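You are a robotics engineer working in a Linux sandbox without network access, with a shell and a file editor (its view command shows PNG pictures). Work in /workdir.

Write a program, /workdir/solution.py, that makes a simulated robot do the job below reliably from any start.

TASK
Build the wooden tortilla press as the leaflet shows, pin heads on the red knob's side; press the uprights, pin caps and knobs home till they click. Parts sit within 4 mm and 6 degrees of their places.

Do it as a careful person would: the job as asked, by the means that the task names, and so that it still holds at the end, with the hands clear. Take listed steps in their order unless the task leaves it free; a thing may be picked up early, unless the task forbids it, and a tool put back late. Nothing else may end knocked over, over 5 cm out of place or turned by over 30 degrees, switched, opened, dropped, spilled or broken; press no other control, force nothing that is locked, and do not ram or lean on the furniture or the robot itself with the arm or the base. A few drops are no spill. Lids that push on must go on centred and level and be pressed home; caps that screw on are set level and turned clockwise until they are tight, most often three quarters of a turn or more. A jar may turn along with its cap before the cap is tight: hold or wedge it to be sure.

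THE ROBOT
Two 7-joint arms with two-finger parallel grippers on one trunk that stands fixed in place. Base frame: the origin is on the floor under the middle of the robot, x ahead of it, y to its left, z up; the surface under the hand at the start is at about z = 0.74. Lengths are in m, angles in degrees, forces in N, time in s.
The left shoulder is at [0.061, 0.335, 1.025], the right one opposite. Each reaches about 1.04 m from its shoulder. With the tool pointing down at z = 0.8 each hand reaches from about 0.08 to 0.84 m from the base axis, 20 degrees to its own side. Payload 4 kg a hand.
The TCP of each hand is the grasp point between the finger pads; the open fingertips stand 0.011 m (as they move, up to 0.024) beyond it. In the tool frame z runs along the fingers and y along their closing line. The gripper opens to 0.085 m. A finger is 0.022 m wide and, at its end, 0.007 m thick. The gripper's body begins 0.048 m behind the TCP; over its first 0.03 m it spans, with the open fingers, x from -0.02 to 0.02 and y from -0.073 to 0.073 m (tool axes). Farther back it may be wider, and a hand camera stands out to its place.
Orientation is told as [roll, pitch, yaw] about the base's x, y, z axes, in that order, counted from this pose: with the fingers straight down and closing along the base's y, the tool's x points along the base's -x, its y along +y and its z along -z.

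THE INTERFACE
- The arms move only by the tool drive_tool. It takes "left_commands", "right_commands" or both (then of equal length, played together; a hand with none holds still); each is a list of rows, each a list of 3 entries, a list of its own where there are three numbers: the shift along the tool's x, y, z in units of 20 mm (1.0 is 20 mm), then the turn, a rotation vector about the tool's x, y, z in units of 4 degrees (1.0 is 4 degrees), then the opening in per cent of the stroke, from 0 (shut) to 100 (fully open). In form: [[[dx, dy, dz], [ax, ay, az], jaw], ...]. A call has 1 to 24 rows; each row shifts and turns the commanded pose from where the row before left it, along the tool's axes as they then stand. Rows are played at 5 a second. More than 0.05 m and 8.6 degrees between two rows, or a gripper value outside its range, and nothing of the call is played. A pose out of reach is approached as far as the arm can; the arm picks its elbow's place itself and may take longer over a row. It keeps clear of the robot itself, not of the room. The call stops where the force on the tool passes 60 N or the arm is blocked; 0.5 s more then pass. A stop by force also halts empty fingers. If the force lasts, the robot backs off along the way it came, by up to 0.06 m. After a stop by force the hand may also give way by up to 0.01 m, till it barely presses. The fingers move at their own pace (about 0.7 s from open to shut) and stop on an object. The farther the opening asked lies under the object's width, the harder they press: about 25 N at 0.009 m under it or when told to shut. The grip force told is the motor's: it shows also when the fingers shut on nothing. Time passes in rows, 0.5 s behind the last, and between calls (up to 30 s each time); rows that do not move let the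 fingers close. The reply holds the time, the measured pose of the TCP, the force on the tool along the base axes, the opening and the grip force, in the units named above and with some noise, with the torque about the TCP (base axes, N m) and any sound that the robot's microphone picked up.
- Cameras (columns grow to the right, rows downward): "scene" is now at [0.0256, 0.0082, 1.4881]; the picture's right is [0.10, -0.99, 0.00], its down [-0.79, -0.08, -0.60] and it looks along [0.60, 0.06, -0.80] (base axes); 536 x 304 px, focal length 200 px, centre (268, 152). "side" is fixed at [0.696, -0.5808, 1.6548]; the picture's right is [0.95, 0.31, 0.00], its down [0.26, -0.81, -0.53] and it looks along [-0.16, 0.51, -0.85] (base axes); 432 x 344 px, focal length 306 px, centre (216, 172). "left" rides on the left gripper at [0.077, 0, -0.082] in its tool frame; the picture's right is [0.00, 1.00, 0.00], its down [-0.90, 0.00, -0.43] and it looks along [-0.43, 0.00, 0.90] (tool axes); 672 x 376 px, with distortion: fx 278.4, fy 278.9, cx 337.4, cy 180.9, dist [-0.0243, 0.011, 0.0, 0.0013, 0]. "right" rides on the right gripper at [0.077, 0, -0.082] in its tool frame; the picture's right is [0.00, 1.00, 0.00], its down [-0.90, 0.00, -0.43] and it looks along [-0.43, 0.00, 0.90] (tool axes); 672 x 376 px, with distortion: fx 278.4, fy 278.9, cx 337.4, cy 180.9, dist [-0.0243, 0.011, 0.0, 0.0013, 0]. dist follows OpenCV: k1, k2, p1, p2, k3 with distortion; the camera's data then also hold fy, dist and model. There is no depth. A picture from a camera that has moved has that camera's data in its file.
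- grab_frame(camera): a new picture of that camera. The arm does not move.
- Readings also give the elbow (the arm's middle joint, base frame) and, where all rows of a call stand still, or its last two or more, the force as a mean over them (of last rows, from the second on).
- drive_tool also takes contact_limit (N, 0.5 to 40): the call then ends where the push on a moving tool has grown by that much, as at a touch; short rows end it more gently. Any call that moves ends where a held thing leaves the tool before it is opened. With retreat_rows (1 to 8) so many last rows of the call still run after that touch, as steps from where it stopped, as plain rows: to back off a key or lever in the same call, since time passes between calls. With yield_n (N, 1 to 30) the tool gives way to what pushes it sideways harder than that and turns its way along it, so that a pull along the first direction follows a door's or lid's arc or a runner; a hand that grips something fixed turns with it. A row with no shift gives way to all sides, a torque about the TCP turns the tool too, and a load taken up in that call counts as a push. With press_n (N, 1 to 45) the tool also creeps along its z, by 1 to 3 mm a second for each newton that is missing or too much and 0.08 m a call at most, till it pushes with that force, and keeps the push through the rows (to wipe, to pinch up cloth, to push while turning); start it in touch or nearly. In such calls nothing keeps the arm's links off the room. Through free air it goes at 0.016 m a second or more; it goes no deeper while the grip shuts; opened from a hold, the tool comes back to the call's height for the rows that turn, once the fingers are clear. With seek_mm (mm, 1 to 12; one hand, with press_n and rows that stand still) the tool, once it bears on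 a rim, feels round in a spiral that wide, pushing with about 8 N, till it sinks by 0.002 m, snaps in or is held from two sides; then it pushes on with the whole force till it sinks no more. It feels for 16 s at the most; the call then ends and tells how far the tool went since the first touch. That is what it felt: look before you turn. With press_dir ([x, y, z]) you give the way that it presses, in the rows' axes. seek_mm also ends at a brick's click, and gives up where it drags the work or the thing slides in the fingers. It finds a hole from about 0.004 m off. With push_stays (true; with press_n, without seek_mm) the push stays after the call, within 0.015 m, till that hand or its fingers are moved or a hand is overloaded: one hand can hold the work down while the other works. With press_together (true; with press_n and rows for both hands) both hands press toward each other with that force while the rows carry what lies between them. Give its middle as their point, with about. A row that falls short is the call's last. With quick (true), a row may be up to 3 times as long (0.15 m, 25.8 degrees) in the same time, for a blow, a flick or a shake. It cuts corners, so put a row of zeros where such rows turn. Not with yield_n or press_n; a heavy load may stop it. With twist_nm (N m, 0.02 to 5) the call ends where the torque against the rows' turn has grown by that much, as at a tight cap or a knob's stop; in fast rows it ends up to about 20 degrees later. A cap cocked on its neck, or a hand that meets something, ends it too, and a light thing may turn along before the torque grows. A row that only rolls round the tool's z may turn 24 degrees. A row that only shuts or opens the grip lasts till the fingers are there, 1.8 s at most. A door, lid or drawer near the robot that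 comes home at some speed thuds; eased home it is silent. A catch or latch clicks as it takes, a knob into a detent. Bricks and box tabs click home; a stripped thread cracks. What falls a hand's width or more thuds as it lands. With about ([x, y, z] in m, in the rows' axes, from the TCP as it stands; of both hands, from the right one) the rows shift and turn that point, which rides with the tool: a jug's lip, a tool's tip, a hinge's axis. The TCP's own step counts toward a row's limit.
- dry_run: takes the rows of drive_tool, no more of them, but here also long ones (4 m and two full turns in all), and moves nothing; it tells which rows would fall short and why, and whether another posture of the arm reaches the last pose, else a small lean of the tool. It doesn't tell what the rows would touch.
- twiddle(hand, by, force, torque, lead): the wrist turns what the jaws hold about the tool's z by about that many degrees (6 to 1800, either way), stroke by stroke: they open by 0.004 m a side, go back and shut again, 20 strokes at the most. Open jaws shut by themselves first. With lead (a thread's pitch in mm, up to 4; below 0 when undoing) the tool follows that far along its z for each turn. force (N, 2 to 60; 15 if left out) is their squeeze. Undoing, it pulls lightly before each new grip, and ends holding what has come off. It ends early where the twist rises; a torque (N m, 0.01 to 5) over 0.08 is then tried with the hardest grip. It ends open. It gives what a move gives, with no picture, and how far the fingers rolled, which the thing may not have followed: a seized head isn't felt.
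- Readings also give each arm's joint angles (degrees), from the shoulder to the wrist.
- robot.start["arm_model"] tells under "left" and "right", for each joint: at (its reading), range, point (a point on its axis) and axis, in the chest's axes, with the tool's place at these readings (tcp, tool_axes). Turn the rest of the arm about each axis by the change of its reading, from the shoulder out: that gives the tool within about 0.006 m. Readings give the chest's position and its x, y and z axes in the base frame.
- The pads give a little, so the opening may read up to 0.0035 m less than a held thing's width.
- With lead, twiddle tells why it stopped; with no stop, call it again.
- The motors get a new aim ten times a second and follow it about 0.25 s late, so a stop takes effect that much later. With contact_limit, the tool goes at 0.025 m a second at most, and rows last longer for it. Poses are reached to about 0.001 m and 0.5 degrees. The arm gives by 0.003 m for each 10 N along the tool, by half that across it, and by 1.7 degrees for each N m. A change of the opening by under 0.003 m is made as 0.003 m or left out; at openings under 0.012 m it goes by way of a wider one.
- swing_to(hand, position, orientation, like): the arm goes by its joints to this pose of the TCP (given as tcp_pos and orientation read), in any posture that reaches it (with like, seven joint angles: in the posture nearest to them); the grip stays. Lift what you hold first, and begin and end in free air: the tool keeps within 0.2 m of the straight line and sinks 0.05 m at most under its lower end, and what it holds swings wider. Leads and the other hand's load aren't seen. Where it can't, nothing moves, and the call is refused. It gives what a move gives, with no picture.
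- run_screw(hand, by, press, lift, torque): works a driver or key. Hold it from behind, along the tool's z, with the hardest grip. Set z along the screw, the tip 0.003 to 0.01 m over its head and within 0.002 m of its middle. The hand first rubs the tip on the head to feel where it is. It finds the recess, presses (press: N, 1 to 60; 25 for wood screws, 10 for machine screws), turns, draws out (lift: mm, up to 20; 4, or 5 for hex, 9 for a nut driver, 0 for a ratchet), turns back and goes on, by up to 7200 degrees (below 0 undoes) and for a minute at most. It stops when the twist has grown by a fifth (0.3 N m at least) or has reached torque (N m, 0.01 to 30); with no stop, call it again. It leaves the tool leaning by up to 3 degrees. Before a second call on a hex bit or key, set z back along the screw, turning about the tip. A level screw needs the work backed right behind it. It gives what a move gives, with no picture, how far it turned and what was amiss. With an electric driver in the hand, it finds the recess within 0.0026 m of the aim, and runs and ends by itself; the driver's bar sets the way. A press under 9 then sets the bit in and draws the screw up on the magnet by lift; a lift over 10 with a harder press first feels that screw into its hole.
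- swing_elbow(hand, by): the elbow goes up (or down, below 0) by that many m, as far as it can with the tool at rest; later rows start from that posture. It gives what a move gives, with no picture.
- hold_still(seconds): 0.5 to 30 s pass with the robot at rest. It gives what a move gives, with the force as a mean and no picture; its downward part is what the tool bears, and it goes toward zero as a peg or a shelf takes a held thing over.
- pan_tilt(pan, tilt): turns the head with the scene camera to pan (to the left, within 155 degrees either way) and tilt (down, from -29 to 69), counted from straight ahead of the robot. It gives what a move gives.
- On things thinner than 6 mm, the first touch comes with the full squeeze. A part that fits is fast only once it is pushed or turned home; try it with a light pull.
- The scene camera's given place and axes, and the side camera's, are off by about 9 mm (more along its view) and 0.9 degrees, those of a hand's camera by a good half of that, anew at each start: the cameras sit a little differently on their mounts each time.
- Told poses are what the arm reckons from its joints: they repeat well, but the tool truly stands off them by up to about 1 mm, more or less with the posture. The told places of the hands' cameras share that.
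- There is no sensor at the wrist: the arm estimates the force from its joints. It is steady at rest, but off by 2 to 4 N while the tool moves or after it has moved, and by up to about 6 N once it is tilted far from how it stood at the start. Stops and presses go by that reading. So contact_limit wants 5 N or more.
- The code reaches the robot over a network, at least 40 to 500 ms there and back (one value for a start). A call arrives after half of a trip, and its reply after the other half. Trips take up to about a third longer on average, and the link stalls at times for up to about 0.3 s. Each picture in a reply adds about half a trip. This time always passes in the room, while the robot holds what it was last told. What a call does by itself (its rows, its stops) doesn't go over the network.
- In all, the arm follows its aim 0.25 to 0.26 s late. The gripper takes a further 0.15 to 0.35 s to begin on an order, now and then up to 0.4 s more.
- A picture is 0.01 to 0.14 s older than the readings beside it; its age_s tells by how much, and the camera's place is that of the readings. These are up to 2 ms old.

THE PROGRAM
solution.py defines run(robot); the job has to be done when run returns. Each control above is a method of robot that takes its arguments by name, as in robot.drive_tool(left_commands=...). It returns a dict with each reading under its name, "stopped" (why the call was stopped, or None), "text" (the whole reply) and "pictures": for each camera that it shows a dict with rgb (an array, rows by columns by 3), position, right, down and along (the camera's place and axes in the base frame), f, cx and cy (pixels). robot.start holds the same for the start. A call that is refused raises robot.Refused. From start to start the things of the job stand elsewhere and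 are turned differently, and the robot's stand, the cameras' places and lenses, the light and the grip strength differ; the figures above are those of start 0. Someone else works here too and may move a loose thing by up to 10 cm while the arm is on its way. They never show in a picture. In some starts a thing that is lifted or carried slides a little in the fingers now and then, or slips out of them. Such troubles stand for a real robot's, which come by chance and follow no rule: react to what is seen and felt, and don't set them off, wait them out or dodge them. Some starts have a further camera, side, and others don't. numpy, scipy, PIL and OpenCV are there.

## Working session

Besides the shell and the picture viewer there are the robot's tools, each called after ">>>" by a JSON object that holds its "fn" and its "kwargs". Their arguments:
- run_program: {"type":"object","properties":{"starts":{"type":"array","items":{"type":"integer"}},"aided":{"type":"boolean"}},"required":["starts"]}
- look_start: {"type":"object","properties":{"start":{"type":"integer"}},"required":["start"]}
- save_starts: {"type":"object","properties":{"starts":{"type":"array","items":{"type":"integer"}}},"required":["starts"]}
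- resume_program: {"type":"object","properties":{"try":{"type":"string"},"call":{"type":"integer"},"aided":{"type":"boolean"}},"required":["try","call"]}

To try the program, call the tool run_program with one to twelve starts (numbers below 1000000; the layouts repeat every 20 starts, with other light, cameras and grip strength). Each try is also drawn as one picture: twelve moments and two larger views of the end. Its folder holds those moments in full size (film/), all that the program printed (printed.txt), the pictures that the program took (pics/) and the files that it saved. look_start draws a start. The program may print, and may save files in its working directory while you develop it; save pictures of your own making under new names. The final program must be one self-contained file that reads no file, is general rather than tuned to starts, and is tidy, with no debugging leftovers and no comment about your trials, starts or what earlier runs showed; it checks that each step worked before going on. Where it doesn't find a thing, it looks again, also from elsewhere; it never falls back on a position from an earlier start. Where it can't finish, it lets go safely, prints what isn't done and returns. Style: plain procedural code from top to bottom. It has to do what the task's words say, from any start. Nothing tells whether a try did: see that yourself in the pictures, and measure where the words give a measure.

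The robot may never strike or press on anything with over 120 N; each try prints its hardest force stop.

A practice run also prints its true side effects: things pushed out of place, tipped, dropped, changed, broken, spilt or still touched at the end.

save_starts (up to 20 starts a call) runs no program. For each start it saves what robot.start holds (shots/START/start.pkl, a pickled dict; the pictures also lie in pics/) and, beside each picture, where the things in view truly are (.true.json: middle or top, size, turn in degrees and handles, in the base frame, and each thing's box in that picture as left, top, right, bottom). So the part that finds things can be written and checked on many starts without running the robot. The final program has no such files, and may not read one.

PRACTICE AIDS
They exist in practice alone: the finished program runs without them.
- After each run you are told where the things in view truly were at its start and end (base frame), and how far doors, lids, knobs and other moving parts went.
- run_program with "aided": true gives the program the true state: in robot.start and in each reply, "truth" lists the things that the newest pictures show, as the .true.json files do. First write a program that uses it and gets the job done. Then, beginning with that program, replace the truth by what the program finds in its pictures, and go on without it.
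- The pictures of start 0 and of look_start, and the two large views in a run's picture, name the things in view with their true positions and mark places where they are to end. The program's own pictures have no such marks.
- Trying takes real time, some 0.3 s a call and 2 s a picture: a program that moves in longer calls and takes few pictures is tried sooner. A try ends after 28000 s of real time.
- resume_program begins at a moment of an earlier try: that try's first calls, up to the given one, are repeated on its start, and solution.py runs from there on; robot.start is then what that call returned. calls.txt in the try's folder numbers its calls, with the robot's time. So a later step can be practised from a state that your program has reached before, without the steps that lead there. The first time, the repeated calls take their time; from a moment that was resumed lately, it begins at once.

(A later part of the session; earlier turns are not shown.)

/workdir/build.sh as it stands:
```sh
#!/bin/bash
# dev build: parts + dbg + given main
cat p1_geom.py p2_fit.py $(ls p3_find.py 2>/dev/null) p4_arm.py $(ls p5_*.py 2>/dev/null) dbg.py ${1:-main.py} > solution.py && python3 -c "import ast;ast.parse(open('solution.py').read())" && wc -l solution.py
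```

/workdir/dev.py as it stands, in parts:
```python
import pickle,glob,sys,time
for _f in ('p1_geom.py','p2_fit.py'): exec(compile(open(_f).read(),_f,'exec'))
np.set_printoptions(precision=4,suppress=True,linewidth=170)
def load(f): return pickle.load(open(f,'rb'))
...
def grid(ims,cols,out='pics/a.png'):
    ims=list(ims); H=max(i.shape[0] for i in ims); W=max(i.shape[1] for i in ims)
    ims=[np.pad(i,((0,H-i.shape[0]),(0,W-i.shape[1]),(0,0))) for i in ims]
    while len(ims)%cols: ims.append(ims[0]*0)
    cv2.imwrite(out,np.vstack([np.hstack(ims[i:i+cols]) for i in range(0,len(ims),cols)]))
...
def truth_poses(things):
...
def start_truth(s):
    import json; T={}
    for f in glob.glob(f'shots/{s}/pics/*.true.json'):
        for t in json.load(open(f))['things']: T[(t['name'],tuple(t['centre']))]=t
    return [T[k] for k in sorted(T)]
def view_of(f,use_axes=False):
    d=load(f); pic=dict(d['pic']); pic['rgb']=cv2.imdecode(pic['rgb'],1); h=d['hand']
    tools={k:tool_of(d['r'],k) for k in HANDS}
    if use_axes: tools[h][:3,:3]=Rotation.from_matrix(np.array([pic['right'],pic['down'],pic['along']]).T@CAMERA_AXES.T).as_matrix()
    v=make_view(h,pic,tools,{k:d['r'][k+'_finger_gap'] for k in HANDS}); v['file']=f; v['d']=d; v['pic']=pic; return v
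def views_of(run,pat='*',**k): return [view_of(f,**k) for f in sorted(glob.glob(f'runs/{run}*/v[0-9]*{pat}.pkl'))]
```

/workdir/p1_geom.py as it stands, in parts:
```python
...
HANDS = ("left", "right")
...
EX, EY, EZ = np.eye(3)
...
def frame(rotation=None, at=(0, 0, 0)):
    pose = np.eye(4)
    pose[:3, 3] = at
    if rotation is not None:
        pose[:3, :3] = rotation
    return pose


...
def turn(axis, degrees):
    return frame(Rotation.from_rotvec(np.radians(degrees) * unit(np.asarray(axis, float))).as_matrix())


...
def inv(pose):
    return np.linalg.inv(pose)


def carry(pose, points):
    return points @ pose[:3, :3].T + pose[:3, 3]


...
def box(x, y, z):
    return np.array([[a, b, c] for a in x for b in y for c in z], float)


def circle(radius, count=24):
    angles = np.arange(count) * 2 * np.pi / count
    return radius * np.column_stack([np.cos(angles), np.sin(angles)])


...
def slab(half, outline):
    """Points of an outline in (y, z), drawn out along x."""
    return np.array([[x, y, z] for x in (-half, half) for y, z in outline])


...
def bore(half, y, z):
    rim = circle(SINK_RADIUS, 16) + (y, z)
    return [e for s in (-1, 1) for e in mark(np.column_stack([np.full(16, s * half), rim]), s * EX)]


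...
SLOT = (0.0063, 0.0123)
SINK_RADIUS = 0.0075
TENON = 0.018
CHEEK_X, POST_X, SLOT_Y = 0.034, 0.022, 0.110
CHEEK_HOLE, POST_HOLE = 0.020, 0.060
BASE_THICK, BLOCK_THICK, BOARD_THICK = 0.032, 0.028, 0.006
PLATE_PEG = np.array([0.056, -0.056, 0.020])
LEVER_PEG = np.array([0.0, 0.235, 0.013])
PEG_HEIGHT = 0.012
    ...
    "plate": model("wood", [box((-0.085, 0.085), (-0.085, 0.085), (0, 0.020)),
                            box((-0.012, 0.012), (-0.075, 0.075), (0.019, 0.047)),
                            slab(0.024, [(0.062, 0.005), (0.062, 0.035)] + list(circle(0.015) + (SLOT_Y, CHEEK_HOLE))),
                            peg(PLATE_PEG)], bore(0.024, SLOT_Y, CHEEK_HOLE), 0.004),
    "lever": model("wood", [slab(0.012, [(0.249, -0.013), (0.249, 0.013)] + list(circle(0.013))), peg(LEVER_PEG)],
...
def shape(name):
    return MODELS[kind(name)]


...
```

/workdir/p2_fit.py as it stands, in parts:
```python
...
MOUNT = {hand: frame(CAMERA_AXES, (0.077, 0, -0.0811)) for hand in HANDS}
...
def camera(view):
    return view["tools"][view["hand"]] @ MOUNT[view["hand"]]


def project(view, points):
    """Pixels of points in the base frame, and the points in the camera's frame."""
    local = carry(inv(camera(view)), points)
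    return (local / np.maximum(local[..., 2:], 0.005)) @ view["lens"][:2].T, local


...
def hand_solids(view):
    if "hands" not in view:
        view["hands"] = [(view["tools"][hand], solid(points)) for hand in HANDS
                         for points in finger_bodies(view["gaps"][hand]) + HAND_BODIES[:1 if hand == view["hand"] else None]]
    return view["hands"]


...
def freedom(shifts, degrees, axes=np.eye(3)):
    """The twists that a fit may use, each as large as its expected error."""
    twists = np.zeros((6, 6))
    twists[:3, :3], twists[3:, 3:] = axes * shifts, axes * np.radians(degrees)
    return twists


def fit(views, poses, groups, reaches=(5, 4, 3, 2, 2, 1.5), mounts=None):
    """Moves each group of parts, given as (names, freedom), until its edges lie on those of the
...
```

>>> {"fn": "run_program", "kwargs": {"starts": [10,11,12,13,14,15,16,17,18,19], "aided": true}}

```text
start 10: the program ran to its end; ended at 39 s after 28 calls; force stops 0; side effects: none; picture: runs/008_start10/film.png
truly, at the start (base frame, m): tortilla press base middle [0.535, 0.02, 0.756], turned -90.0 degrees; long pin middle [0.52, -0.288, 0.802], turned -90.0 degrees; short pin middle [0.52, -0.345, 0.79], turned -90.0 degrees; press plate middle [0.442, 0.362, 0.769], turned 55.0 degrees; press lever middle [0.496, 0.164, 0.762], turned -80.0 degrees; hinge cheek middle [0.646, -0.104, 0.749], turned 160.0 degrees; hinge cheek middle [0.694, -0.232, 0.749], turned -128.0 degrees; lever post middle [0.661, -0.317, 0.749], turned 93.0 degrees; lever post middle [0.595, -0.345, 0.798], turned -90.0 degrees; pin cap middle [0.52, -0.232, 0.776], turned -90.0 degrees; pin cap middle [0.52, -0.175, 0.776], turned -90.0 degrees; small red knob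 middle [0.455, -0.205, 0.782], turned -90.0 degrees; large green knob middle [0.455, -0.31, 0.786], turned -90.0 degrees; socket block middle [0.525, -0.26, 0.754], turned -90.0 degrees; parts board middle [0.523, 0.334, 0.743], turned -91.0 degrees; leaflet middle [0.854, 0.113, 0.873], turned -78.0 degrees
truly, at the end (base frame, m): tortilla press base middle [0.535, 0.02, 0.756], turned -90.0 degrees; long pin middle [0.52, -0.288, 0.802], turned -90.0 degrees; short pin middle [0.52, -0.345, 0.79], turned -90.0 degrees; press plate middle [0.442, 0.362, 0.769], turned 55.0 degrees; press lever middle [0.496, 0.164, 0.762], turned -80.0 degrees; hinge cheek middle [0.646, -0.104, 0.749], turned 160.0 degrees; hinge cheek middle [0.694, -0.232, 0.749], turned -128.0 degrees; lever post middle [0.661, -0.317, 0.749], turned 93.0 degrees; lever post middle [0.595, -0.345, 0.798], turned -90.0 degrees; pin cap middle [0.52, -0.232, 0.776], turned -90.0 degrees; pin cap middle [0.52, -0.175, 0.776], turned -90.0 degrees; small red knob middle [0.455, -0.205, 0.782], turned -90.0 degrees; large green knob middle [0.455, -0.31, 0.786], turned -90.0 degrees; socket block middle [0.525, -0.26, 0.754], turned -90.0 degrees; parts board middle [0.523, 0.334, 0.743], turned -91.0 degrees; mill spindle middle [0.645, 0.598, 0.838], turned -90.0 degrees

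start 11: the program ran to its end; ended at 32 s after 28 calls; force stops 0; side effects: none; picture: runs/008_start11/film.png
truly, at the start (base frame, m): tortilla press base middle [0.427, 0.109, 0.756], turned -91.0 degrees; long pin middle [0.42, -0.238, 0.802], turned -90.0 degrees; short pin middle [0.42, -0.295, 0.79], turned -90.0 degrees; press plate middle [0.43, 0.402, 0.769], turned -95.0 degrees; press lever middle [0.375, 0.296, 0.765], turned -90.0 degrees; hinge cheek middle [0.495, -0.125, 0.778], turned -90.0 degrees; hinge cheek middle [0.52, -0.06, 0.749], turned -163.0 degrees; lever post middle [0.565, -0.112, 0.749], turned -71.0 degrees; lever post middle [0.575, -0.299, 0.749], turned 33.0 degrees; pin cap middle [0.42, -0.182, 0.776], turned -90.0 degrees; pin cap middle [0.42, -0.125, 0.776], turned -90.0 degrees; small red knob middle [0.355, -0.155, 0.782], turned -90.0 degrees; large green knob middle [0.355, -0.26, 0.786], turned -90.0 degrees; socket block middle [0.425, -0.21, 0.754], turned -90.0 degrees; parts board middle [0.427, 0.367, 0.743], turned -95.0 degrees; leaflet middle [0.784, 0.09, 0.873], turned -98.0 degrees
truly, at the end (base frame, m): tortilla press base middle [0.427, 0.109, 0.756], turned -91.0 degrees; long pin middle [0.42, -0.238, 0.802], turned -90.0 degrees; short pin middle [0.42, -0.295, 0.79], turned -90.0 degrees; press plate middle [0.43, 0.402, 0.769], turned -95.0 degrees; press lever middle [0.375, 0.296, 0.765], turned -90.0 degrees; hinge cheek middle [0.495, -0.125, 0.778], turned -90.0 degrees; hinge cheek middle [0.52, -0.06, 0.749], turned -163.0 degrees; lever post middle [0.565, -0.112, 0.749], turned -71.0 degrees; lever post middle [0.575, -0.299, 0.749], turned 33.0 degrees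; pin cap middle [0.42, -0.182, 0.776], turned -90.0 degrees; pin cap middle [0.42, -0.125, 0.776], turned -90.0 degrees; small red knob middle [0.355, -0.155, 0.782], turned -90.0 degrees; large green knob middle [0.355, -0.26, 0.786], turned -90.0 degrees; socket block middle [0.425, -0.21, 0.754], turned -90.0 degrees; parts board middle [0.427, 0.367, 0.743], turned -95.0 degrees; mill spindle middle [0.545, 0.648, 0.838], turned -90.0 degrees

start 12: the program ran to its end; ended at 42 s after 28 calls; force stops 0; side effects: none; picture: runs/008_start12/film.png
truly, at the start (base frame, m): tortilla press base middle [0.579, 0.099, 0.756], turned -92.0 degrees; long pin middle [0.52, -0.238, 0.802], turned -90.0 degrees; short pin middle [0.52, -0.295, 0.79], turned -90.0 degrees; press plate middle [0.523, 0.414, 0.769], turned -84.0 degrees; press lever middle [0.535, 0.274, 0.765], turned -84.0 degrees; hinge cheek middle [0.595, -0.125, 0.778], turned -90.0 degrees; hinge cheek middle [0.67, -0.257, 0.749], turned -43.0 degrees; lever post middle [0.588, -0.055, 0.749], turned -19.0 degrees; lever post middle [0.595, -0.295, 0.798], turned -90.0 degrees; pin cap middle [0.52, -0.182, 0.776], turned -90.0 degrees; pin cap middle [0.52, -0.125, 0.776], turned -90.0 degrees; small red knob middle [0.455, -0.155, 0.782], turned -90.0 degrees; large green knob middle [0.455, -0.26, 0.786], turned -90.0 degrees; socket block middle [0.525, -0.21, 0.754], turned -90.0 degrees; parts board middle [0.526, 0.379, 0.743], turned -84.0 degrees
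truly, at the end (base frame, m): tortilla press base middle [0.579, 0.099, 0.756], turned -92.0 degrees; long pin middle [0.52, -0.238, 0.802], turned -90.0 degrees; short pin middle [0.52, -0.295, 0.79], turned -90.0 degrees; press plate middle [0.523, 0.414, 0.769], turned -84.0 degrees; press lever middle [0.535, 0.274, 0.765], turned -84.0 degrees; hinge cheek middle [0.595, -0.125, 0.778], turned -90.0 degrees; hinge cheek middle [0.67, -0.257, 0.749], turned -43.0 degrees; lever post middle [0.588, -0.055, 0.749], turned -19.0 degrees; lever post middle [0.595, -0.295, 0.798], turned -90.0 degrees; pin cap middle [0.52, -0.182, 0.776], turned -90.0 degrees; pin cap middle [0.52, -0.125, 0.776], turned -90.0 degrees; small red knob middle [0.455, -0.155, 0.782], turned -90.0 degrees; large green knob middle [0.455, -0.26, 0.786], turned -90.0 degrees; socket block middle [0.525, -0.21, 0.754], turned -90.0 degrees; parts board middle [0.526, 0.379, 0.743], turned -84.0 degrees; mill spindle middle [0.645, 0.648, 0.838], turned -90.0 degrees

start 13: the program ran to its end; ended at 36 s after 28 calls; force stops 0; side effects: none; picture: runs/008_start13/film.png
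truly, at the start (base frame, m): tortilla press base middle [0.48, -0.012, 0.756], turned -88.0 degrees; long pin middle [0.47, -0.338, 0.802], turned -90.0 degrees; short pin middle [0.47, -0.395, 0.79], turned -90.0 degrees; press plate middle [0.48, 0.308, 0.769], turned -81.0 degrees; press lever middle [0.455, 0.144, 0.765], turned -76.0 degrees; hinge cheek middle [0.608, -0.351, 0.749], turned 131.0 degrees; hinge cheek middle [0.628, -0.236, 0.749], turned 117.0 degrees; lever post middle [0.574, -0.166, 0.749], turned 150.0 degrees; lever post middle [0.641, -0.405, 0.749], turned -3.0 degrees; pin cap middle [0.47, -0.282, 0.776], turned -90.0 degrees; pin cap middle [0.47, -0.225, 0.776], turned -90.0 degrees; small red knob middle [0.405, -0.255, 0.782], turned -90.0 degrees; large green knob middle [0.405, -0.36, 0.786], turned -90.0 degrees; socket block middle [0.475, -0.31, 0.754], turned -90.0 degrees; parts board middle [0.472, 0.272, 0.743], turned -77.0 degrees; leaflet middle [0.797, 0.079, 0.873], turned -88.0 degrees
truly, at the end (base frame, m): tortilla press base middle [0.48, -0.012, 0.756], turned -88.0 degrees; long pin middle [0.47, -0.338, 0.802], turned -90.0 degrees; short pin middle [0.47, -0.395, 0.79], turned -90.0 degrees; press plate middle [0.48, 0.308, 0.769], turned -81.0 degrees; press lever middle [0.455, 0.144, 0.765], turned -76.0 degrees; hinge cheek middle [0.608, -0.351, 0.749], turned 131.0 degrees; hinge cheek middle [0.628, -0.236, 0.749], turned 117.0 degrees; lever post middle [0.574, -0.166, 0.749], turned 150.0 degrees; lever post middle [0.641, -0.405, 0.749], turned -3.0 degrees; pin cap middle [0.47, -0.282, 0.776], turned -90.0 degrees; pin cap middle [0.47, -0.225, 0.776], turned -90.0 degrees; small red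 knob middle [0.405, -0.255, 0.782], turned -90.0 degrees; large green knob middle [0.405, -0.36, 0.786], turned -90.0 degrees; socket block middle [0.475, -0.31, 0.754], turned -90.0 degrees; mill spindle middle [0.595, 0.548, 0.838], turned -90.0 degrees; parts board middle [0.472, 0.272, 0.743], turned -77.0 degrees

start 14: the program ran to its end; ended at 38 s after 28 calls; force stops 0; side effects: none; picture: runs/008_start14/film.png
truly, at the start (base frame, m): tortilla press base middle [0.457, -0.085, 0.756], turned -106.0 degrees; long pin middle [0.47, -0.388, 0.802], turned -90.0 degrees; short pin middle [0.47, -0.445, 0.79], turned -90.0 degrees; press plate middle [0.488, 0.231, 0.769], turned -92.0 degrees; press lever middle [0.482, 0.091, 0.765], turned -92.0 degrees; hinge cheek middle [0.61, -0.362, 0.749], turned -55.0 degrees; hinge cheek middle [0.607, -0.423, 0.749], turned -129.0 degrees; lever post middle [0.618, -0.278, 0.749], turned -53.0 degrees; lever post middle [0.545, -0.445, 0.798], turned -90.0 degrees; pin cap middle [0.47, -0.332, 0.776], turned -90.0 degrees; pin cap middle [0.47, -0.275, 0.776], turned -90.0 degrees; small red knob middle [0.405, -0.305, 0.782], turned -90.0 degrees; large green knob middle [0.405, -0.41, 0.786], turned -90.0 degrees; socket block middle [0.475, -0.36, 0.754], turned -90.0 degrees; leaflet middle [0.792, 0.02, 0.873], turned -99.0 degrees; parts board middle [0.487, 0.196, 0.743], turned -92.0 degrees
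truly, at the end (base frame, m): tortilla press base middle [0.457, -0.085, 0.756], turned -106.0 degrees; long pin middle [0.47, -0.388, 0.802], turned -90.0 degrees; short pin middle [0.47, -0.445, 0.79], turned -90.0 degrees; press plate middle [0.488, 0.231, 0.769], turned -92.0 degrees; press lever middle [0.482, 0.091, 0.765], turned -92.0 degrees; hinge cheek middle [0.61, -0.362, 0.749], turned -55.0 degrees; hinge cheek middle [0.607, -0.423, 0.749], turned -129.0 degrees; lever post middle [0.618, -0.278, 0.749], turned -53.0 degrees; lever post middle [0.545, -0.445, 0.798], turned -90.0 degrees; pin cap middle [0.47, -0.332, 0.776], turned -90.0 degrees; pin cap middle [0.47, -0.275, 0.776], turned -90.0 degrees; small red knob middle [0.405, -0.305, 0.782], turned -90.0 degrees; large green knob middle [0.405, -0.41, 0.786], turned -90.0 degrees; mill spindle middle [0.595, 0.498, 0.838], turned -90.0 degrees; crank washer middle [0.595, 0.548, 0.778], turned -90.0 degrees; socket block middle [0.475, -0.36, 0.754], turned -90.0 degrees

start 15: the program ran to its end; ended at 35 s after 28 calls; force stops 0; side effects: none; picture: runs/008_start15/film.png
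truly, at the start (base frame, m): tortilla press base middle [0.559, -0.009, 0.756], turned -93.0 degrees; long pin middle [0.57, -0.338, 0.802], turned -90.0 degrees; short pin middle [0.57, -0.395, 0.79], turned -90.0 degrees; press plate middle [0.506, 0.296, 0.769], turned -84.0 degrees; press lever middle [0.574, 0.165, 0.765], turned -90.0 degrees; hinge cheek middle [0.719, -0.242, 0.749], turned -152.0 degrees; hinge cheek middle [0.645, -0.282, 0.778], turned -90.0 degrees; lever post middle [0.654, -0.152, 0.749], turned -10.0 degrees; lever post middle [0.718, -0.408, 0.749], turned -100.0 degrees; pin cap middle [0.57, -0.282, 0.776], turned -90.0 degrees; pin cap middle [0.57, -0.225, 0.776], turned -90.0 degrees; small red knob middle [0.505, -0.255, 0.782], turned -90.0 degrees; large green knob middle [0.505, -0.36, 0.786], turned -90.0 degrees; socket block middle [0.575, -0.31, 0.754], turned -90.0 degrees; parts board middle [0.575, 0.27, 0.743], turned -90.0 degrees
truly, at the end (base frame, m): tortilla press base middle [0.559, -0.009, 0.756], turned -93.0 degrees; long pin middle [0.57, -0.338, 0.802], turned -90.0 degrees; short pin middle [0.57, -0.395, 0.79], turned -90.0 degrees; press plate middle [0.506, 0.296, 0.769], turned -84.0 degrees; press lever middle [0.574, 0.165, 0.765], turned -90.0 degrees; hinge cheek middle [0.719, -0.242, 0.749], turned -152.0 degrees; hinge cheek middle [0.645, -0.282, 0.778], turned -90.0 degrees; lever post middle [0.654, -0.152, 0.749], turned -10.0 degrees; lever post middle [0.718, -0.408, 0.749], turned -100.0 degrees; pin cap middle [0.57, -0.282, 0.776], turned -90.0 degrees; pin cap middle [0.57, -0.225, 0.776], turned -90.0 degrees; small red knob middle [0.505, -0.255, 0.782], turned -90.0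 degrees; large green knob middle [0.505, -0.36, 0.786], turned -90.0 degrees; socket block middle [0.575, -0.31, 0.754], turned -90.0 degrees

start 16: the program ran to its end; ended at 34 s after 28 calls; force stops 0; side effects: none; picture: runs/008_start16/film.png
truly, at the start (base frame, m): tortilla press base middle [0.624, 0.0, 0.756], turned -100.0 degrees; long pin middle [0.562, -0.348, 0.802], turned -94.0 degrees; short pin middle [0.558, -0.404, 0.79], turned -94.0 degrees; press plate middle [0.583, 0.324, 0.769], turned -2.0 degrees; press lever middle [0.59, 0.179, 0.765], turned -83.0 degrees; hinge cheek middle [0.729, -0.179, 0.749], turned -121.0 degrees; hinge cheek middle [0.705, -0.391, 0.749], turned -148.0 degrees; lever post middle [0.669, -0.163, 0.749], turned -170.0 degrees; lever post middle [0.633, -0.41, 0.798], turned -94.0 degrees; pin cap middle [0.566, -0.292, 0.776], turned -94.0 degrees; pin cap middle [0.571, -0.235, 0.776], turned -94.0 degrees; small red knob middle [0.504, -0.26, 0.782], turned -94.0 degrees; large green knob middle [0.496, -0.365, 0.786], turned -94.0 degrees; socket block middle [0.569, -0.32, 0.754], turned -94.0 degrees; parts board middle [0.579, 0.284, 0.743], turned -83.0 degrees
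truly, at the end (base frame, m): tortilla press base middle [0.624, 0.0, 0.756], turned -100.0 degrees; long pin middle [0.562, -0.348, 0.802], turned -94.0 degrees; short pin middle [0.558, -0.404, 0.79], turned -94.0 degrees; press plate middle [0.583, 0.324, 0.769], turned -2.0 degrees; press lever middle [0.59, 0.179, 0.765], turned -83.0 degrees; hinge cheek middle [0.729, -0.179, 0.749], turned -121.0 degrees; hinge cheek middle [0.705, -0.391, 0.749], turned -148.0 degrees; lever post middle [0.669, -0.163, 0.749], turned -170.0 degrees; lever post middle [0.633, -0.41, 0.798], turned -94.0 degrees; pin cap middle [0.566, -0.292, 0.776], turned -94.0 degrees; pin cap middle [0.571, -0.235, 0.776], turned -94.0 degrees; small red knob middle [0.504, -0.26, 0.782], turned -94.0 degrees; large green knob middle [0.496, -0.365, 0.786], turned -94.0 degrees; socket block middle [0.569, -0.32, 0.754], turned -94.0 degrees; parts board middle [0.579, 0.284, 0.743], turned -83.0 degrees

start 17: the program ran to its end; ended at 32 s after 28 calls; force stops 0; side effects: none; picture: runs/008_start17/film.png
truly, at the start (base frame, m): tortilla press base middle [0.678, 0.159, 0.756], turned 89.0 degrees; long pin middle [0.622, -0.193, 0.802], turned -93.0 degrees; short pin middle [0.619, -0.25, 0.79], turned -93.0 degrees; press plate middle [0.565, 0.462, 0.769], turned -99.0 degrees; press lever middle [0.619, 0.313, 0.765], turned -91.0 degrees; hinge cheek middle [0.711, 0.0, 0.749], turned -70.0 degrees; hinge cheek middle [0.757, 0.011, 0.749], turned -161.0 degrees; lever post middle [0.761, -0.091, 0.749], turned 90.0 degrees; lever post middle [0.694, -0.253, 0.798], turned -93.0 degrees; pin cap middle [0.625, -0.137, 0.776], turned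 -93.0 degrees; pin cap middle [0.628, -0.08, 0.776], turned -93.0 degrees; small red knob middle [0.561, -0.106, 0.782], turned -93.0 degrees; large green knob middle [0.556, -0.211, 0.786], turned -93.0 degrees; socket block middle [0.628, -0.165, 0.754], turned -93.0 degrees; parts board middle [0.621, 0.418, 0.743], turned -91.0 degrees
truly, at the end (base frame, m): tortilla press base middle [0.678, 0.159, 0.756], turned 89.0 degrees; long pin middle [0.622, -0.193, 0.802], turned -93.0 degrees; short pin middle [0.619, -0.25, 0.79], turned -93.0 degrees; press plate middle [0.565, 0.462, 0.769], turned -99.0 degrees; press lever middle [0.619, 0.313, 0.765], turned -91.0 degrees; hinge cheek middle [0.711, 0.0, 0.749], turned -70.0 degrees; hinge cheek middle [0.757, 0.011, 0.749], turned -161.0 degrees; lever post middle [0.761, -0.091, 0.749], turned 90.0 degrees; lever post middle [0.694, -0.253, 0.798], turned -93.0 degrees; pin cap middle [0.625, -0.137, 0.776], turned -93.0 degrees; pin cap middle [0.628, -0.08, 0.776], turned -93.0 degrees; small red knob middle [0.561, -0.106, 0.782], turned -93.0 degrees; large green knob middle [0.556, -0.211, 0.786], turned -93.0 degrees; socket block middle [0.628, -0.165, 0.754], turned -93.0 degrees; parts board middle [0.621, 0.418, 0.743], turned -91.0 degrees

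start 18: the program ran to its end; ended at 35 s after 28 calls; force stops 0; side effects: none; picture: runs/008_start18/film.png
truly, at the start (base frame, m): tortilla press base middle [0.507, 0.051, 0.756], turned -80.0 degrees; long pin middle [0.471, -0.283, 0.802], turned -94.0 degrees; short pin middle [0.467, -0.34, 0.79], turned -94.0 degrees; press plate middle [0.431, 0.37, 0.769], turned -21.0 degrees; press lever middle [0.474, 0.215, 0.765], turned -90.0 degrees; hinge cheek middle [0.603, -0.266, 0.749], turned -79.0 degrees; hinge cheek middle [0.57, -0.123, 0.749], turned 153.0 degrees; lever post middle [0.61, -0.19, 0.749], turned 72.0 degrees; lever post middle [0.542, -0.346, 0.798], turned -94.0 degrees; pin cap middle [0.475, -0.227, 0.776], turned -94.0 degrees; pin cap middle [0.479, -0.171, 0.776], turned -94.0 degrees; small red knob middle [0.412, -0.196, 0.782], turned -94.0 degrees; large green knob middle [0.405, -0.301, 0.786], turned -94.0 degrees; socket block middle [0.478, -0.256, 0.754], turned -94.0 degrees; parts board middle [0.475, 0.32, 0.743], turned -90.0 degrees; leaflet middle [0.841, 0.007, 0.873], turned -105.0 degrees
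truly, at the end (base frame, m): tortilla press base middle [0.507, 0.051, 0.756], turned -80.0 degrees; long pin middle [0.471, -0.283, 0.802], turned -94.0 degrees; short pin middle [0.467, -0.34, 0.79], turned -94.0 degrees; press plate middle [0.431, 0.37, 0.769], turned -21.0 degrees; press lever middle [0.474, 0.215, 0.765], turned -90.0 degrees; hinge cheek middle [0.603, -0.266, 0.749], turned -79.0 degrees; hinge cheek middle [0.57, -0.123, 0.749], turned 153.0 degrees; lever post middle [0.61, -0.19, 0.749], turned 72.0 degrees; lever post middle [0.542, -0.346, 0.798], turned -94.0 degrees; pin cap middle [0.475, -0.227, 0.776], turned -94.0 degrees; pin cap middle [0.479, -0.171, 0.776], turned -94.0 degrees; small red knob middle [0.412, -0.196, 0.782], turned -94.0 degrees; large green knob middle [0.405, -0.301, 0.786], turned -94.0 degrees; socket block middle [0.478, -0.256, 0.754], turned -94.0 degrees; parts board middle [0.475, 0.32, 0.743], turned -90.0 degrees; mill spindle middle [0.595, 0.598, 0.838], turned -90.0 degrees

start 19: the program ran to its end; ended at 32 s after 28 calls; force stops 0; side effects: none; picture: runs/008_start19/film.png
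truly, at the start (base frame, m): tortilla press base middle [0.589, -0.02, 0.756], turned 105.0 degrees; long pin middle [0.57, -0.338, 0.802], turned -90.0 degrees; short pin middle [0.57, -0.395, 0.79], turned -90.0 degrees; press plate middle [0.574, 0.303, 0.769], turned 95.0 degrees; press lever middle [0.574, 0.173, 0.765], turned -84.0 degrees; hinge cheek middle [0.735, -0.32, 0.749], turned 158.0 degrees; hinge cheek middle [0.699, -0.198, 0.749], turned -73.0 degrees; lever post middle [0.72, -0.255, 0.749], turned 52.0 degrees; lever post middle [0.711, -0.408, 0.749], turned 101.0 degrees; pin cap middle [0.57, -0.282, 0.776], turned -90.0 degrees; pin cap middle [0.57, -0.225, 0.776], turned -90.0 degrees; small red knob middle [0.505, -0.255, 0.782], turned -90.0 degrees; large green knob middle [0.505, -0.36, 0.786], turned -90.0 degrees; socket block middle [0.575, -0.31, 0.754], turned -90.0 degrees; parts board middle [0.583, 0.295, 0.743], turned -81.0 degrees
truly, at the end (base frame, m): tortilla press base middle [0.589, -0.02, 0.756], turned 105.0 degrees; long pin middle [0.57, -0.338, 0.802], turned -90.0 degrees; short pin middle [0.57, -0.395, 0.79], turned -90.0 degrees; press plate middle [0.574, 0.303, 0.769], turned 95.0 degrees; press lever middle [0.574, 0.173, 0.765], turned -84.0 degrees; hinge cheek middle [0.735, -0.32, 0.749], turned 158.0 degrees; hinge cheek middle [0.699, -0.198, 0.749], turned -73.0 degrees; lever post middle [0.72, -0.255, 0.749], turned 52.0 degrees; lever post middle [0.711, -0.408, 0.749], turned 101.0 degrees; pin cap middle [0.57, -0.282, 0.776], turned -90.0 degrees; pin cap middle [0.57, -0.225, 0.776], turned -90.0 degrees; small red knob middle [0.505, -0.255, 0.782], turned -90.0 degrees; large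 green knob middle [0.505, -0.36, 0.786], turned -90.0 degrees; socket block middle [0.575, -0.31, 0.754], turned -90.0 degrees; parts board middle [0.583, 0.295, 0.743], turned -81.0 degrees
```

```bash
cd /workdir
cat > t4.py <<'EOF'
exec(open('dev.py').read())
ims=[]
for s in (1,4,10,13):
    V=views_of('00[78]_start%d/'%s if 0 else '00[78]_start%d'%s+'/../'+('007' if s<10 else '008')+'_start%d/.'%s) if 0 else [view_of(f,True) for f in sorted(glob.glob('runs/00[78]_start%d/v*.pkl'%s))]
    ims+=[V[i]['rgb'][:,:,::-1].astype(np.uint8) for i in (1,4)]
grid(ims,2)
EOF
python3 t4.py
```

```text
(no output)
```

View /workdir/pics/a.png

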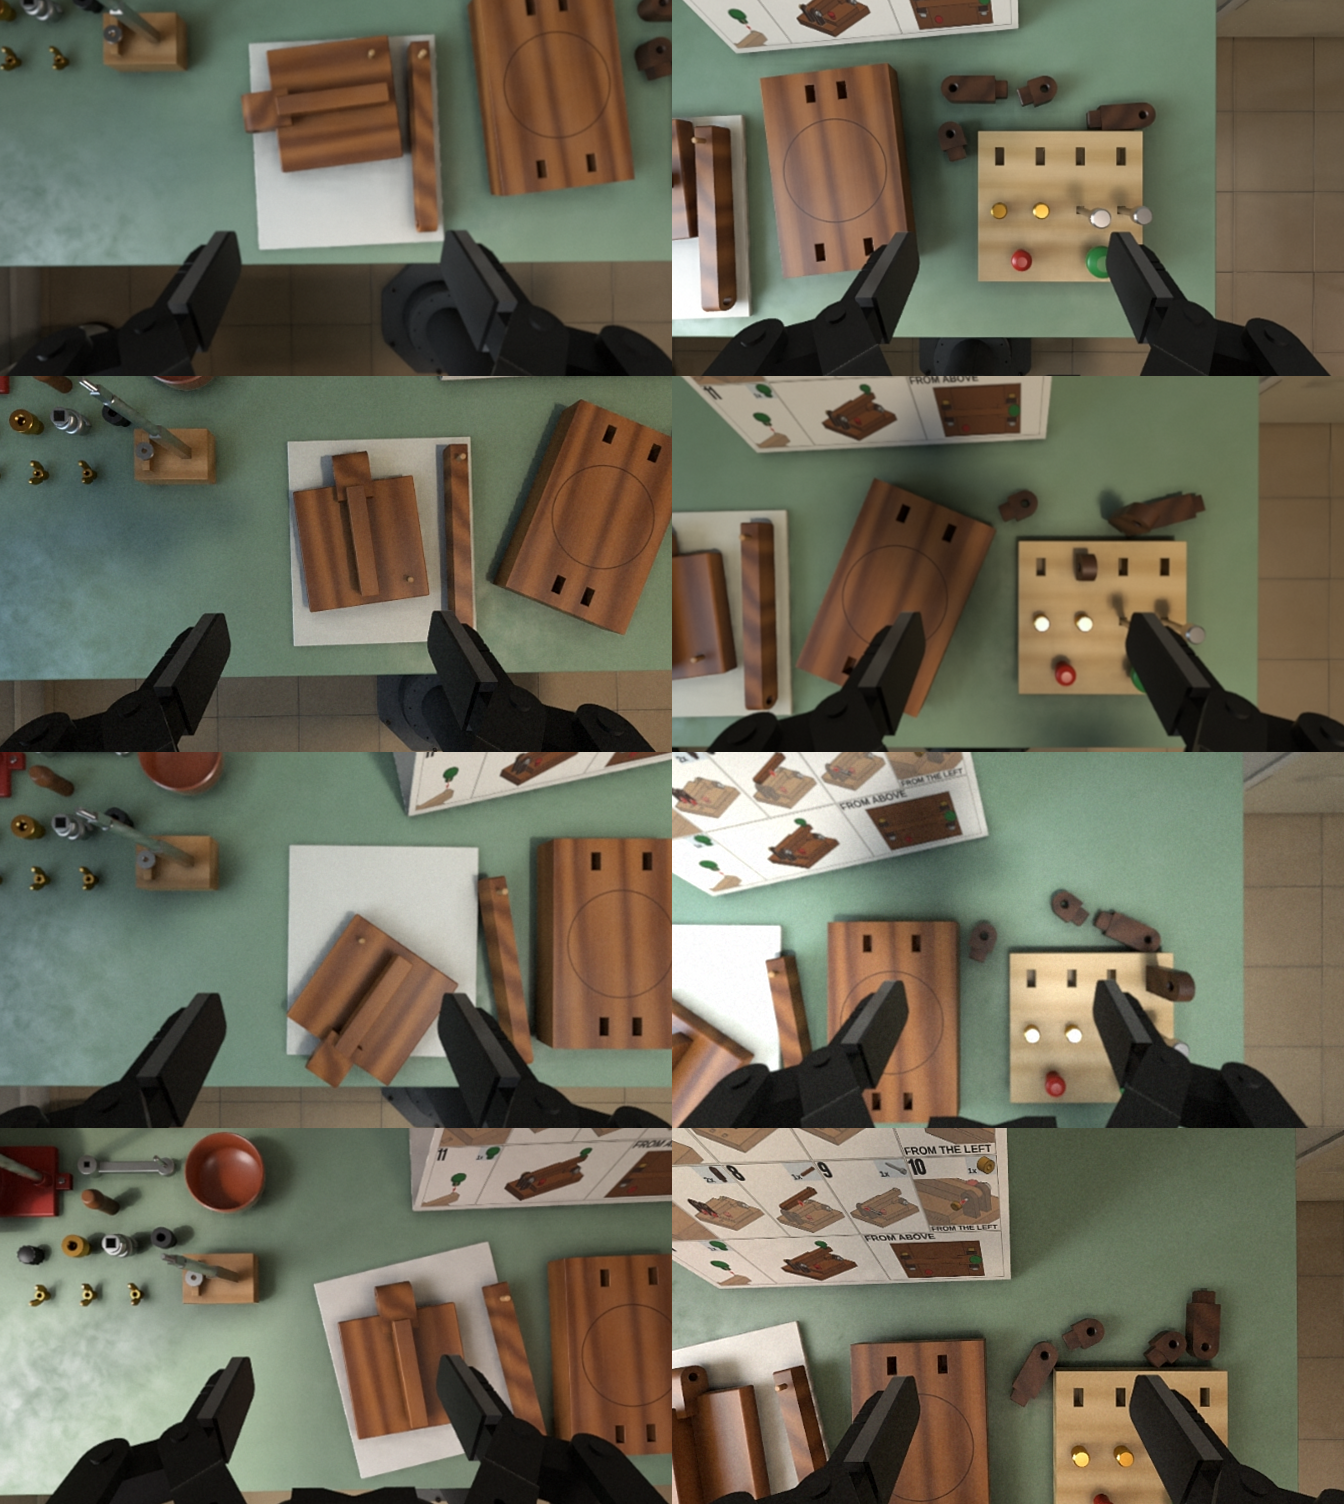

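```bash
cd /workdir && grep -E "cheek|post" tab.txt | awk '{print $(NF-2), $(NF-1), $NF}' | sort | uniq -c; grep -E "lever  " tab.txt | awk '{print $(NF-2), $(NF-1), $NF}' | sort | uniq -c; grep -E "plate" tab.txt | awk '{print $(NF-5), $(NF-4), $(NF-3)}' | sort | uniq -c
python3 - <<'EOF'
s=open('p1_geom.py').read()
s=s.replace("SINK_RADIUS = 0.0075","SINK_RADIUS = 0.0062")
s=s.replace("PLATE_PEG = np.array([0.056, -0.056, 0.020])","PLATE_PEG = np.array([0.057, -0.057, 0.020])")
s=s.replace("LEVER_PEG = np.array([0.0, 0.235, 0.013])","LEVER_PEG = np.array([0.0, 0.227, 0.013])")
s=s.replace("box((-0.012, 0.012), (-0.075, 0.075), (0.019, 0.047))","box((-0.011, 0.011), (-0.069, 0.074), (0.019, 0.047))")
s=s.replace("slab(0.024, [(0.062, 0.005), (0.062, 0.035)] + list(circle(0.015) + (SLOT_Y, CHEEK_HOLE)))","slab(0.023, [(0.060, 0.004), (0.060, 0.036)] + list(circle(0.016) + (SLOT_Y - 0.0005, CHEEK_HOLE)))").replace("bore(0.024, SLOT_Y","bore(0.023, SLOT_Y")
open('p1_geom.py','w').write(s)
EOF
cat > label.py <<'EOF'
exec(open('dev.py').read())
M0={h:MOUNT[h].copy() for h in HANDS}
def survey_views(s): return [view_of(f,True) for f in sorted(glob.glob('runs/00[78]_start%d/v*.pkl'%s))]
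if __name__=='__main__':
  out={}
  for s in range(20):
    MOUNT.update({h:M0[h].copy() for h in HANDS})
    V=survey_views(s); T={}
    for v in V:
        for t in v['d']['r']['truth']: T[(t['name'],tuple(t['centre']))]=t
    for t in start_truth(s): T[(t['name'],tuple(t['centre']))]=t
    T2=[]
    for k in sorted(T):
        if not any(t['name']==k[0] and np.linalg.norm(np.subtract(t['centre'],k[1]))<.004 for t in T2): T2.append(T[k])
    P=truth_poses(T2); leaf=P.pop('leaflet',None)
    big=[n for n in ('base','block','board','plate') if n in P]
    for re in ((10,8,6,5,4,3),(3,2,2,1.5)):
        P,q=fit(V,P,[([n],freedom((.0004,.0004,0),(0,0,.4))) for n in big],re,mounts=freedom((.004,)*3,(.6,)*3))
    msg=[]
    ts=[t for t in T2 if t['name'] in('hinge cheek','lever post')]
    for n,t in zip(('cheek 1','cheek 2','post 1','post 2'),ts):
        if t['tilt']>45:
            res=[]
            for k in range(4):
                R=turn(EZ,t['yaw']+90*k)@(turn(EY,90) if t['centre'][2]<.753 else turn(EX,90))
                Q=dict(P); Q[n]=frame(at=t['centre'])@R@frame(at=-shape(n)['middle'])
                Q,q2=fit(V,Q,[([n],freedom((.0007,.0007,0),(0,0,3)))],(3,2,1.5)); res.append((q2[n][0],k,Q[n]))
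            res.sort(key=lambda r:-r[0]); P[n]=res[0][2]; msg.append('%d:%.2f/%.2f'%(res[0][1],res[0][0],res[1][0]))
    if leaf is not None: P['leaflet']=leaf
    out[s]=(P,dict(MOUNT),T2); print(s,{k:round(v[0],2) for k,v in q.items()},msg,len(P),flush=True)
  pickle.dump(out,open('labels.pkl','wb'))
EOF
time python3 label.py
```

```text
      1 0 [0.74, 0.796]
      1 0 [0.74, 0.836]
      4 0 [0.75, 0.806]
     13 0 [0.75, 0.846]
     60 90 [0.74, 0.758]
      1 90 [0.74, 0.776]
     17 0 [0.746, 0.784]
      1 15 [0.74, 0.788]
      1 6 [0.74, 0.787]
      1 7 [0.74, 0.784]
     20 0 [0.746, 0.793]
0 {'base': np.float64(0.99), 'block': np.float64(0.91), 'board': np.float64(0.95), 'plate': np.float64(0.76)} ['2:0.92/0.43', '2:0.89/0.45', '2:0.91/0.58'] 16
1 {'base': np.float64(0.93), 'block': np.float64(0.87), 'board': np.float64(0.73), 'plate': np.float64(0.64)} ['2:0.82/0.42', '2:0.73/0.41', '2:0.79/0.54', '2:0.79/0.44'] 16
2 {'base': np.float64(0.62), 'block': np.float64(0.5), 'board': np.float64(0.81), 'plate': np.float64(0.62)} ['2:0.63/0.39', '2:0.67/0.37', '2:0.62/0.39', '2:0.63/0.46'] 16
3 {'base': np.float64(1.0), 'block': np.float64(0.89), 'board': np.float64(0.86), 'plate': np.float64(0.81)} ['2:0.79/0.42', '2:0.78/0.55'] 16
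4 {'base': np.float64(0.76), 'block': np.float64(0.75), 'board': np.float64(0.63), 'plate': np.float64(0.78)} ['2:0.69/0.40', '2:0.82/0.61'] 16
5 {'base': np.float64(0.99), 'block': np.float64(0.93), 'board': np.float64(0.97), 'plate': np.float64(0.75)} ['2:0.89/0.44', '2:0.80/0.46', '2:0.87/0.48'] 16
6 {'base': np.float64(0.98), 'block': np.float64(0.89), 'board': np.float64(0.83), 'plate': np.float64(0.72)} ['2:0.96/0.50', '2:0.95/0.46', '2:0.84/0.54'] 16
7 {'base': np.float64(0.93), 'block': np.float64(0.92), 'board': np.float64(0.84), 'plate': np.float64(0.68)} ['2:0.87/0.44', '2:0.87/0.41', '2:0.49/0.33'] 16
8 {'base': np.float64(0.97), 'block': np.float64(0.99), 'board': np.float64(0.81), 'plate': np.float64(0.82)} ['2:0.82/0.36', '2:0.85/0.42', '2:0.83/0.60'] 16
9 {'base': np.float64(0.96), 'block': np.float64(0.93), 'board': np.float64(0.76), 'plate': np.float64(0.73)} ['2:0.70/0.47', '2:0.84/0.42', '2:0.86/0.54'] 16
10 {'base': np.float64(0.99), 'block': np.float64(0.92), 'board': np.float64(0.91), 'plate': np.float64(0.73)} ['2:0.87/0.44', '2:0.88/0.43', '2:0.26/0.25'] 16
11 {'base': np.float64(0.97), 'block': np.float64(0.94), 'board': np.float64(0.9), 'plate': np.float64(0.75)} ['2:0.93/0.42', '2:0.87/0.54', '2:0.88/0.59'] 16
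12 {'base': np.float64(0.97), 'block': np.float64(0.99), 'board': np.float64(0.83), 'plate': np.float64(0.71)} ['2:0.76/0.39', '2:0.85/0.53'] 16
13 {'base': np.float64(0.95), 'block': np.float64(0.91), 'board': np.float64(0.85), 'plate': np.float64(0.75)} ['2:0.82/0.53', '2:0.80/0.49', '2:0.89/0.58', '2:0.91/0.61'] 16
14 {'base': np.float64(0.92), 'block': np.float64(0.91), 'board': np.float64(0.86), 'plate': np.float64(0.77)} ['2:0.87/0.39', '2:0.84/0.42', '2:0.82/0.50'] 16
15 {'base': np.float64(0.85), 'block': np.float64(0.78), 'board': np.float64(0.85), 'plate': np.float64(0.82)} ['2:0.78/0.37', '2:0.81/0.53', '2:0.87/0.58'] 16
16 {'base': np.float64(0.98), 'block': np.float64(0.98), 'board': np.float64(0.79), 'plate': np.float64(0.79)} ['2:0.87/0.45', '2:0.87/0.43', '2:0.89/0.60'] 16
17 {'base': np.float64(0.97), 'block': np.float64(0.96), 'board': np.float64(0.8), 'plate': np.float64(0.73)} ['2:0.88/0.42', '2:0.88/0.43', '2:0.78/0.50'] 16
18 {'base': np.float64(1.0), 'block': np.float64(0.94), 'board': np.float64(0.89), 'plate': np.float64(0.78)} ['2:0.90/0.44', '2:0.78/0.35', '0:0.29/0.28'] 16
19 {'base': np.float64(0.93), 'block': np.float64(0.96), 'board': np.float64(0.88), 'plate': np.float64(0.7)} ['2:0.87/0.40', '2:0.65/0.32', '2:0.80/0.56', '2:0.76/0.55'] 16
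real	0m17.335s
user	0m25.942s
sys	0m0.388s
```

```bash
cd /workdir && cat > col.py <<'EOF'
exec(open('dev.py').read())
def survey_views(s): return [view_of(f,True) for f in sorted(glob.glob('runs/00[78]_start%d/v*.pkl'%s))]
LAB=load('labels.pkl')
CL=['table','wood','dark','pale','white','brass','steel','red','green','hand']
def label_map(v,P):
    H,W=v['rgb'].shape[:2]; L=np.full((H,W),-1,np.int16); C=camera(v)
    u,w=np.meshgrid(np.arange(W),np.arange(H)); rays=np.dstack([u,w,np.ones_like(u)])@np.linalg.inv(v['lens']).T@C[:3,:3].T
    g=C[:3,3]+rays*((0.74-C[2,3])/np.minimum(rays[...,2:],-1e-3))
    b=P['block'][:3,3]; bo=P['board'][:3,3]
    L[(g[...,0]>b[0]-.13)&(g[...,0]<.95)&(g[...,1]>b[1]-.17)&(g[...,1]<bo[1]+.19)]=0
    order=sorted(P,key=lambda n:carry(P[n],shape(n)['corners'])[:,2].max())
    for n in order:
        for body in shape(n)['solids']:
            px,l=project(v,carry(P[n],body['corners']))
            if l[:,2].min()<0.01: continue
            hull=cv2.convexHull(px.round().astype(np.int32))
            cv2.fillConvexPoly(L,hull,-1 if n=='leaflet' else CL.index(shape(n)['colour']))
            if n=='leaflet': cv2.polylines(L,[hull],True,-1,70)
    for pose,body in hand_solids(v):
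        px,l=project(v,carry(pose,body['corners']))
        if l[:,2].min()>0.004: cv2.fillConvexPoly(L,cv2.convexHull(px.round().astype(np.int32)),9)
    k=np.ones((4,4),np.uint8)
    L[cv2.erode(L,k)!=cv2.dilate(L,k)]=-1
    return L
if __name__=='__main__':
  rng=np.random.default_rng(0); data=[]
  for s in range(20):
    P,M,_=LAB[s]; MOUNT.update(M); P=dict(P)
    if s in(7,10,18): bad=True
    line=[]
    for v in survey_views(s):
        L=label_map(v,P); rgb=cv2.GaussianBlur(v['rgb'],(0,0),0.7)
        t=np.median(rgb[L==0],0); line.append(v['hand'][0]+str(t.round().astype(int)))
        for c in range(10):
            px=rgb[L==c]
            if c==2 and s in(7,10,18): continue
            if len(px): 
                px=px[rng.integers(0,len(px),min(len(px),1500))]; data.append(np.column_stack([px,np.tile(t,(len(px),1)),np.full(len(px),c),np.full(len(px),s)]))
    if s<8: print(s,*line)
  np.save('colours.npy',np.vstack(data))
EOF
python3 col.py && python3 - <<'EOF'
import numpy as np,cv2
D=np.load('/workdir/colours.npy'); x=np.log((D[:,:3]+8)/(D[:,3:6]+8)); c=D[:,6].astype(int)
f=np.column_stack([x[:,0]-x[:,1],x[:,2]-x[:,1],x[:,1]])
cols=[(0,160,0),(0,120,255),(160,60,160),(120,230,255),(255,255,255),(0,255,255),(255,200,120),(0,0,255),(0,255,0),(110,110,110)]
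im=np.zeros((600,1500,3),np.uint8); idx=np.random.default_rng(0).permutation(len(f))
for k in range(10):
    print(k,(c==k).sum(),np.percentile(f[c==k],[5,50,95],axis=0).T.round(2).tolist())
sel=np.concatenate([np.random.default_rng(0).permutation(np.flatnonzero(c==k))[:6000] for k in range(10)]); np.random.default_rng(1).shuffle(sel)
for i in sel:
    a=int((f[i,0]+1.2)/3.2*750); 
    if 0<=a<750:
        b=int((0.6-f[i,1])/2*600); d=int((1.2-f[i,2])/3.4*600)
        if 0<=b<600: im[b,a]=cols[c[i]]
        if 0<=d<600: im[d,750+a]=cols[c[i]]
cv2.imwrite('/workdir/pics/a.png',im)
EOF
```

```text
0 r[132 146 115] l[115 126 100] l[123 132 104] l[126 138 112] r[125 139 109] r[122 136 107]
1 r[102 120 100] l[ 95 116  99] l[104 128 110] l[114 134 111] r[ 98 115  97] r[101 117  97]
2 r[104 117  95] l[ 96 125 113] l[73 93 83] l[ 93 122 112] r[106 125 105] r[115 132 110]
3 r[128 145 110] l[109 128 100] l[112 131 103] l[122 143 112] r[125 142 109] r[118 137 105]
4 r[101 112  84] l[ 98 114  92] l[84 97 79] l[ 95 106  85] r[ 98 112  85] r[102 114  85]
5 r[104 122 100] l[ 96 109  89] l[78 85 70] l[ 97 109  90] r[133 156 127] r[114 136 112]
6 r[104 119 103] l[114 138 122] l[117 142 125] l[125 150 131] r[103 118  97] r[120 143 125]
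7 r[ 97 113  92] l[ 98 120 101] l[81 99 84] l[ 92 113  95] r[103 117  94] r[114 130 104]
0 180000 [[-0.04, 0.0, 0.08], [-0.07, -0.0, 0.08], [-0.47, -0.0, 0.23]]
1 180000 [[0.29, 0.51, 0.62], [-0.36, -0.16, 0.12], [-1.05, -0.32, 0.17]]
2 123632 [[0.27, 0.44, 0.54], [-0.19, -0.08, 0.06], [-1.57, -0.94, -0.55]]
3 153270 [[0.23, 0.31, 0.37], [-0.22, -0.13, -0.06], [-0.47, 0.14, 0.35]]
4 152217 [[0.1, 0.15, 0.25], [0.01, 0.13, 0.19], [-0.27, 0.39, 0.66]]
5 35837 [[0.18, 0.43, 0.56], [-1.04, -0.74, -0.06], [-0.71, -0.36, 0.53]]
6 44966 [[0.13, 0.22, 0.36], [-0.18, 0.06, 0.18], [-0.51, -0.17, 0.54]]
7 23443 [[0.74, 1.18, 1.37], [-0.18, -0.04, 0.14], [-1.28, -0.86, -0.2]]
8 39304 [[-0.68, -0.52, -0.1], [-0.51, -0.42, -0.11], [-0.55, -0.13, 0.2]]
9 180000 [[0.02, 0.18, 0.32], [-0.08, 0.08, 0.17], [-1.85, -1.2, 0.24]]
```

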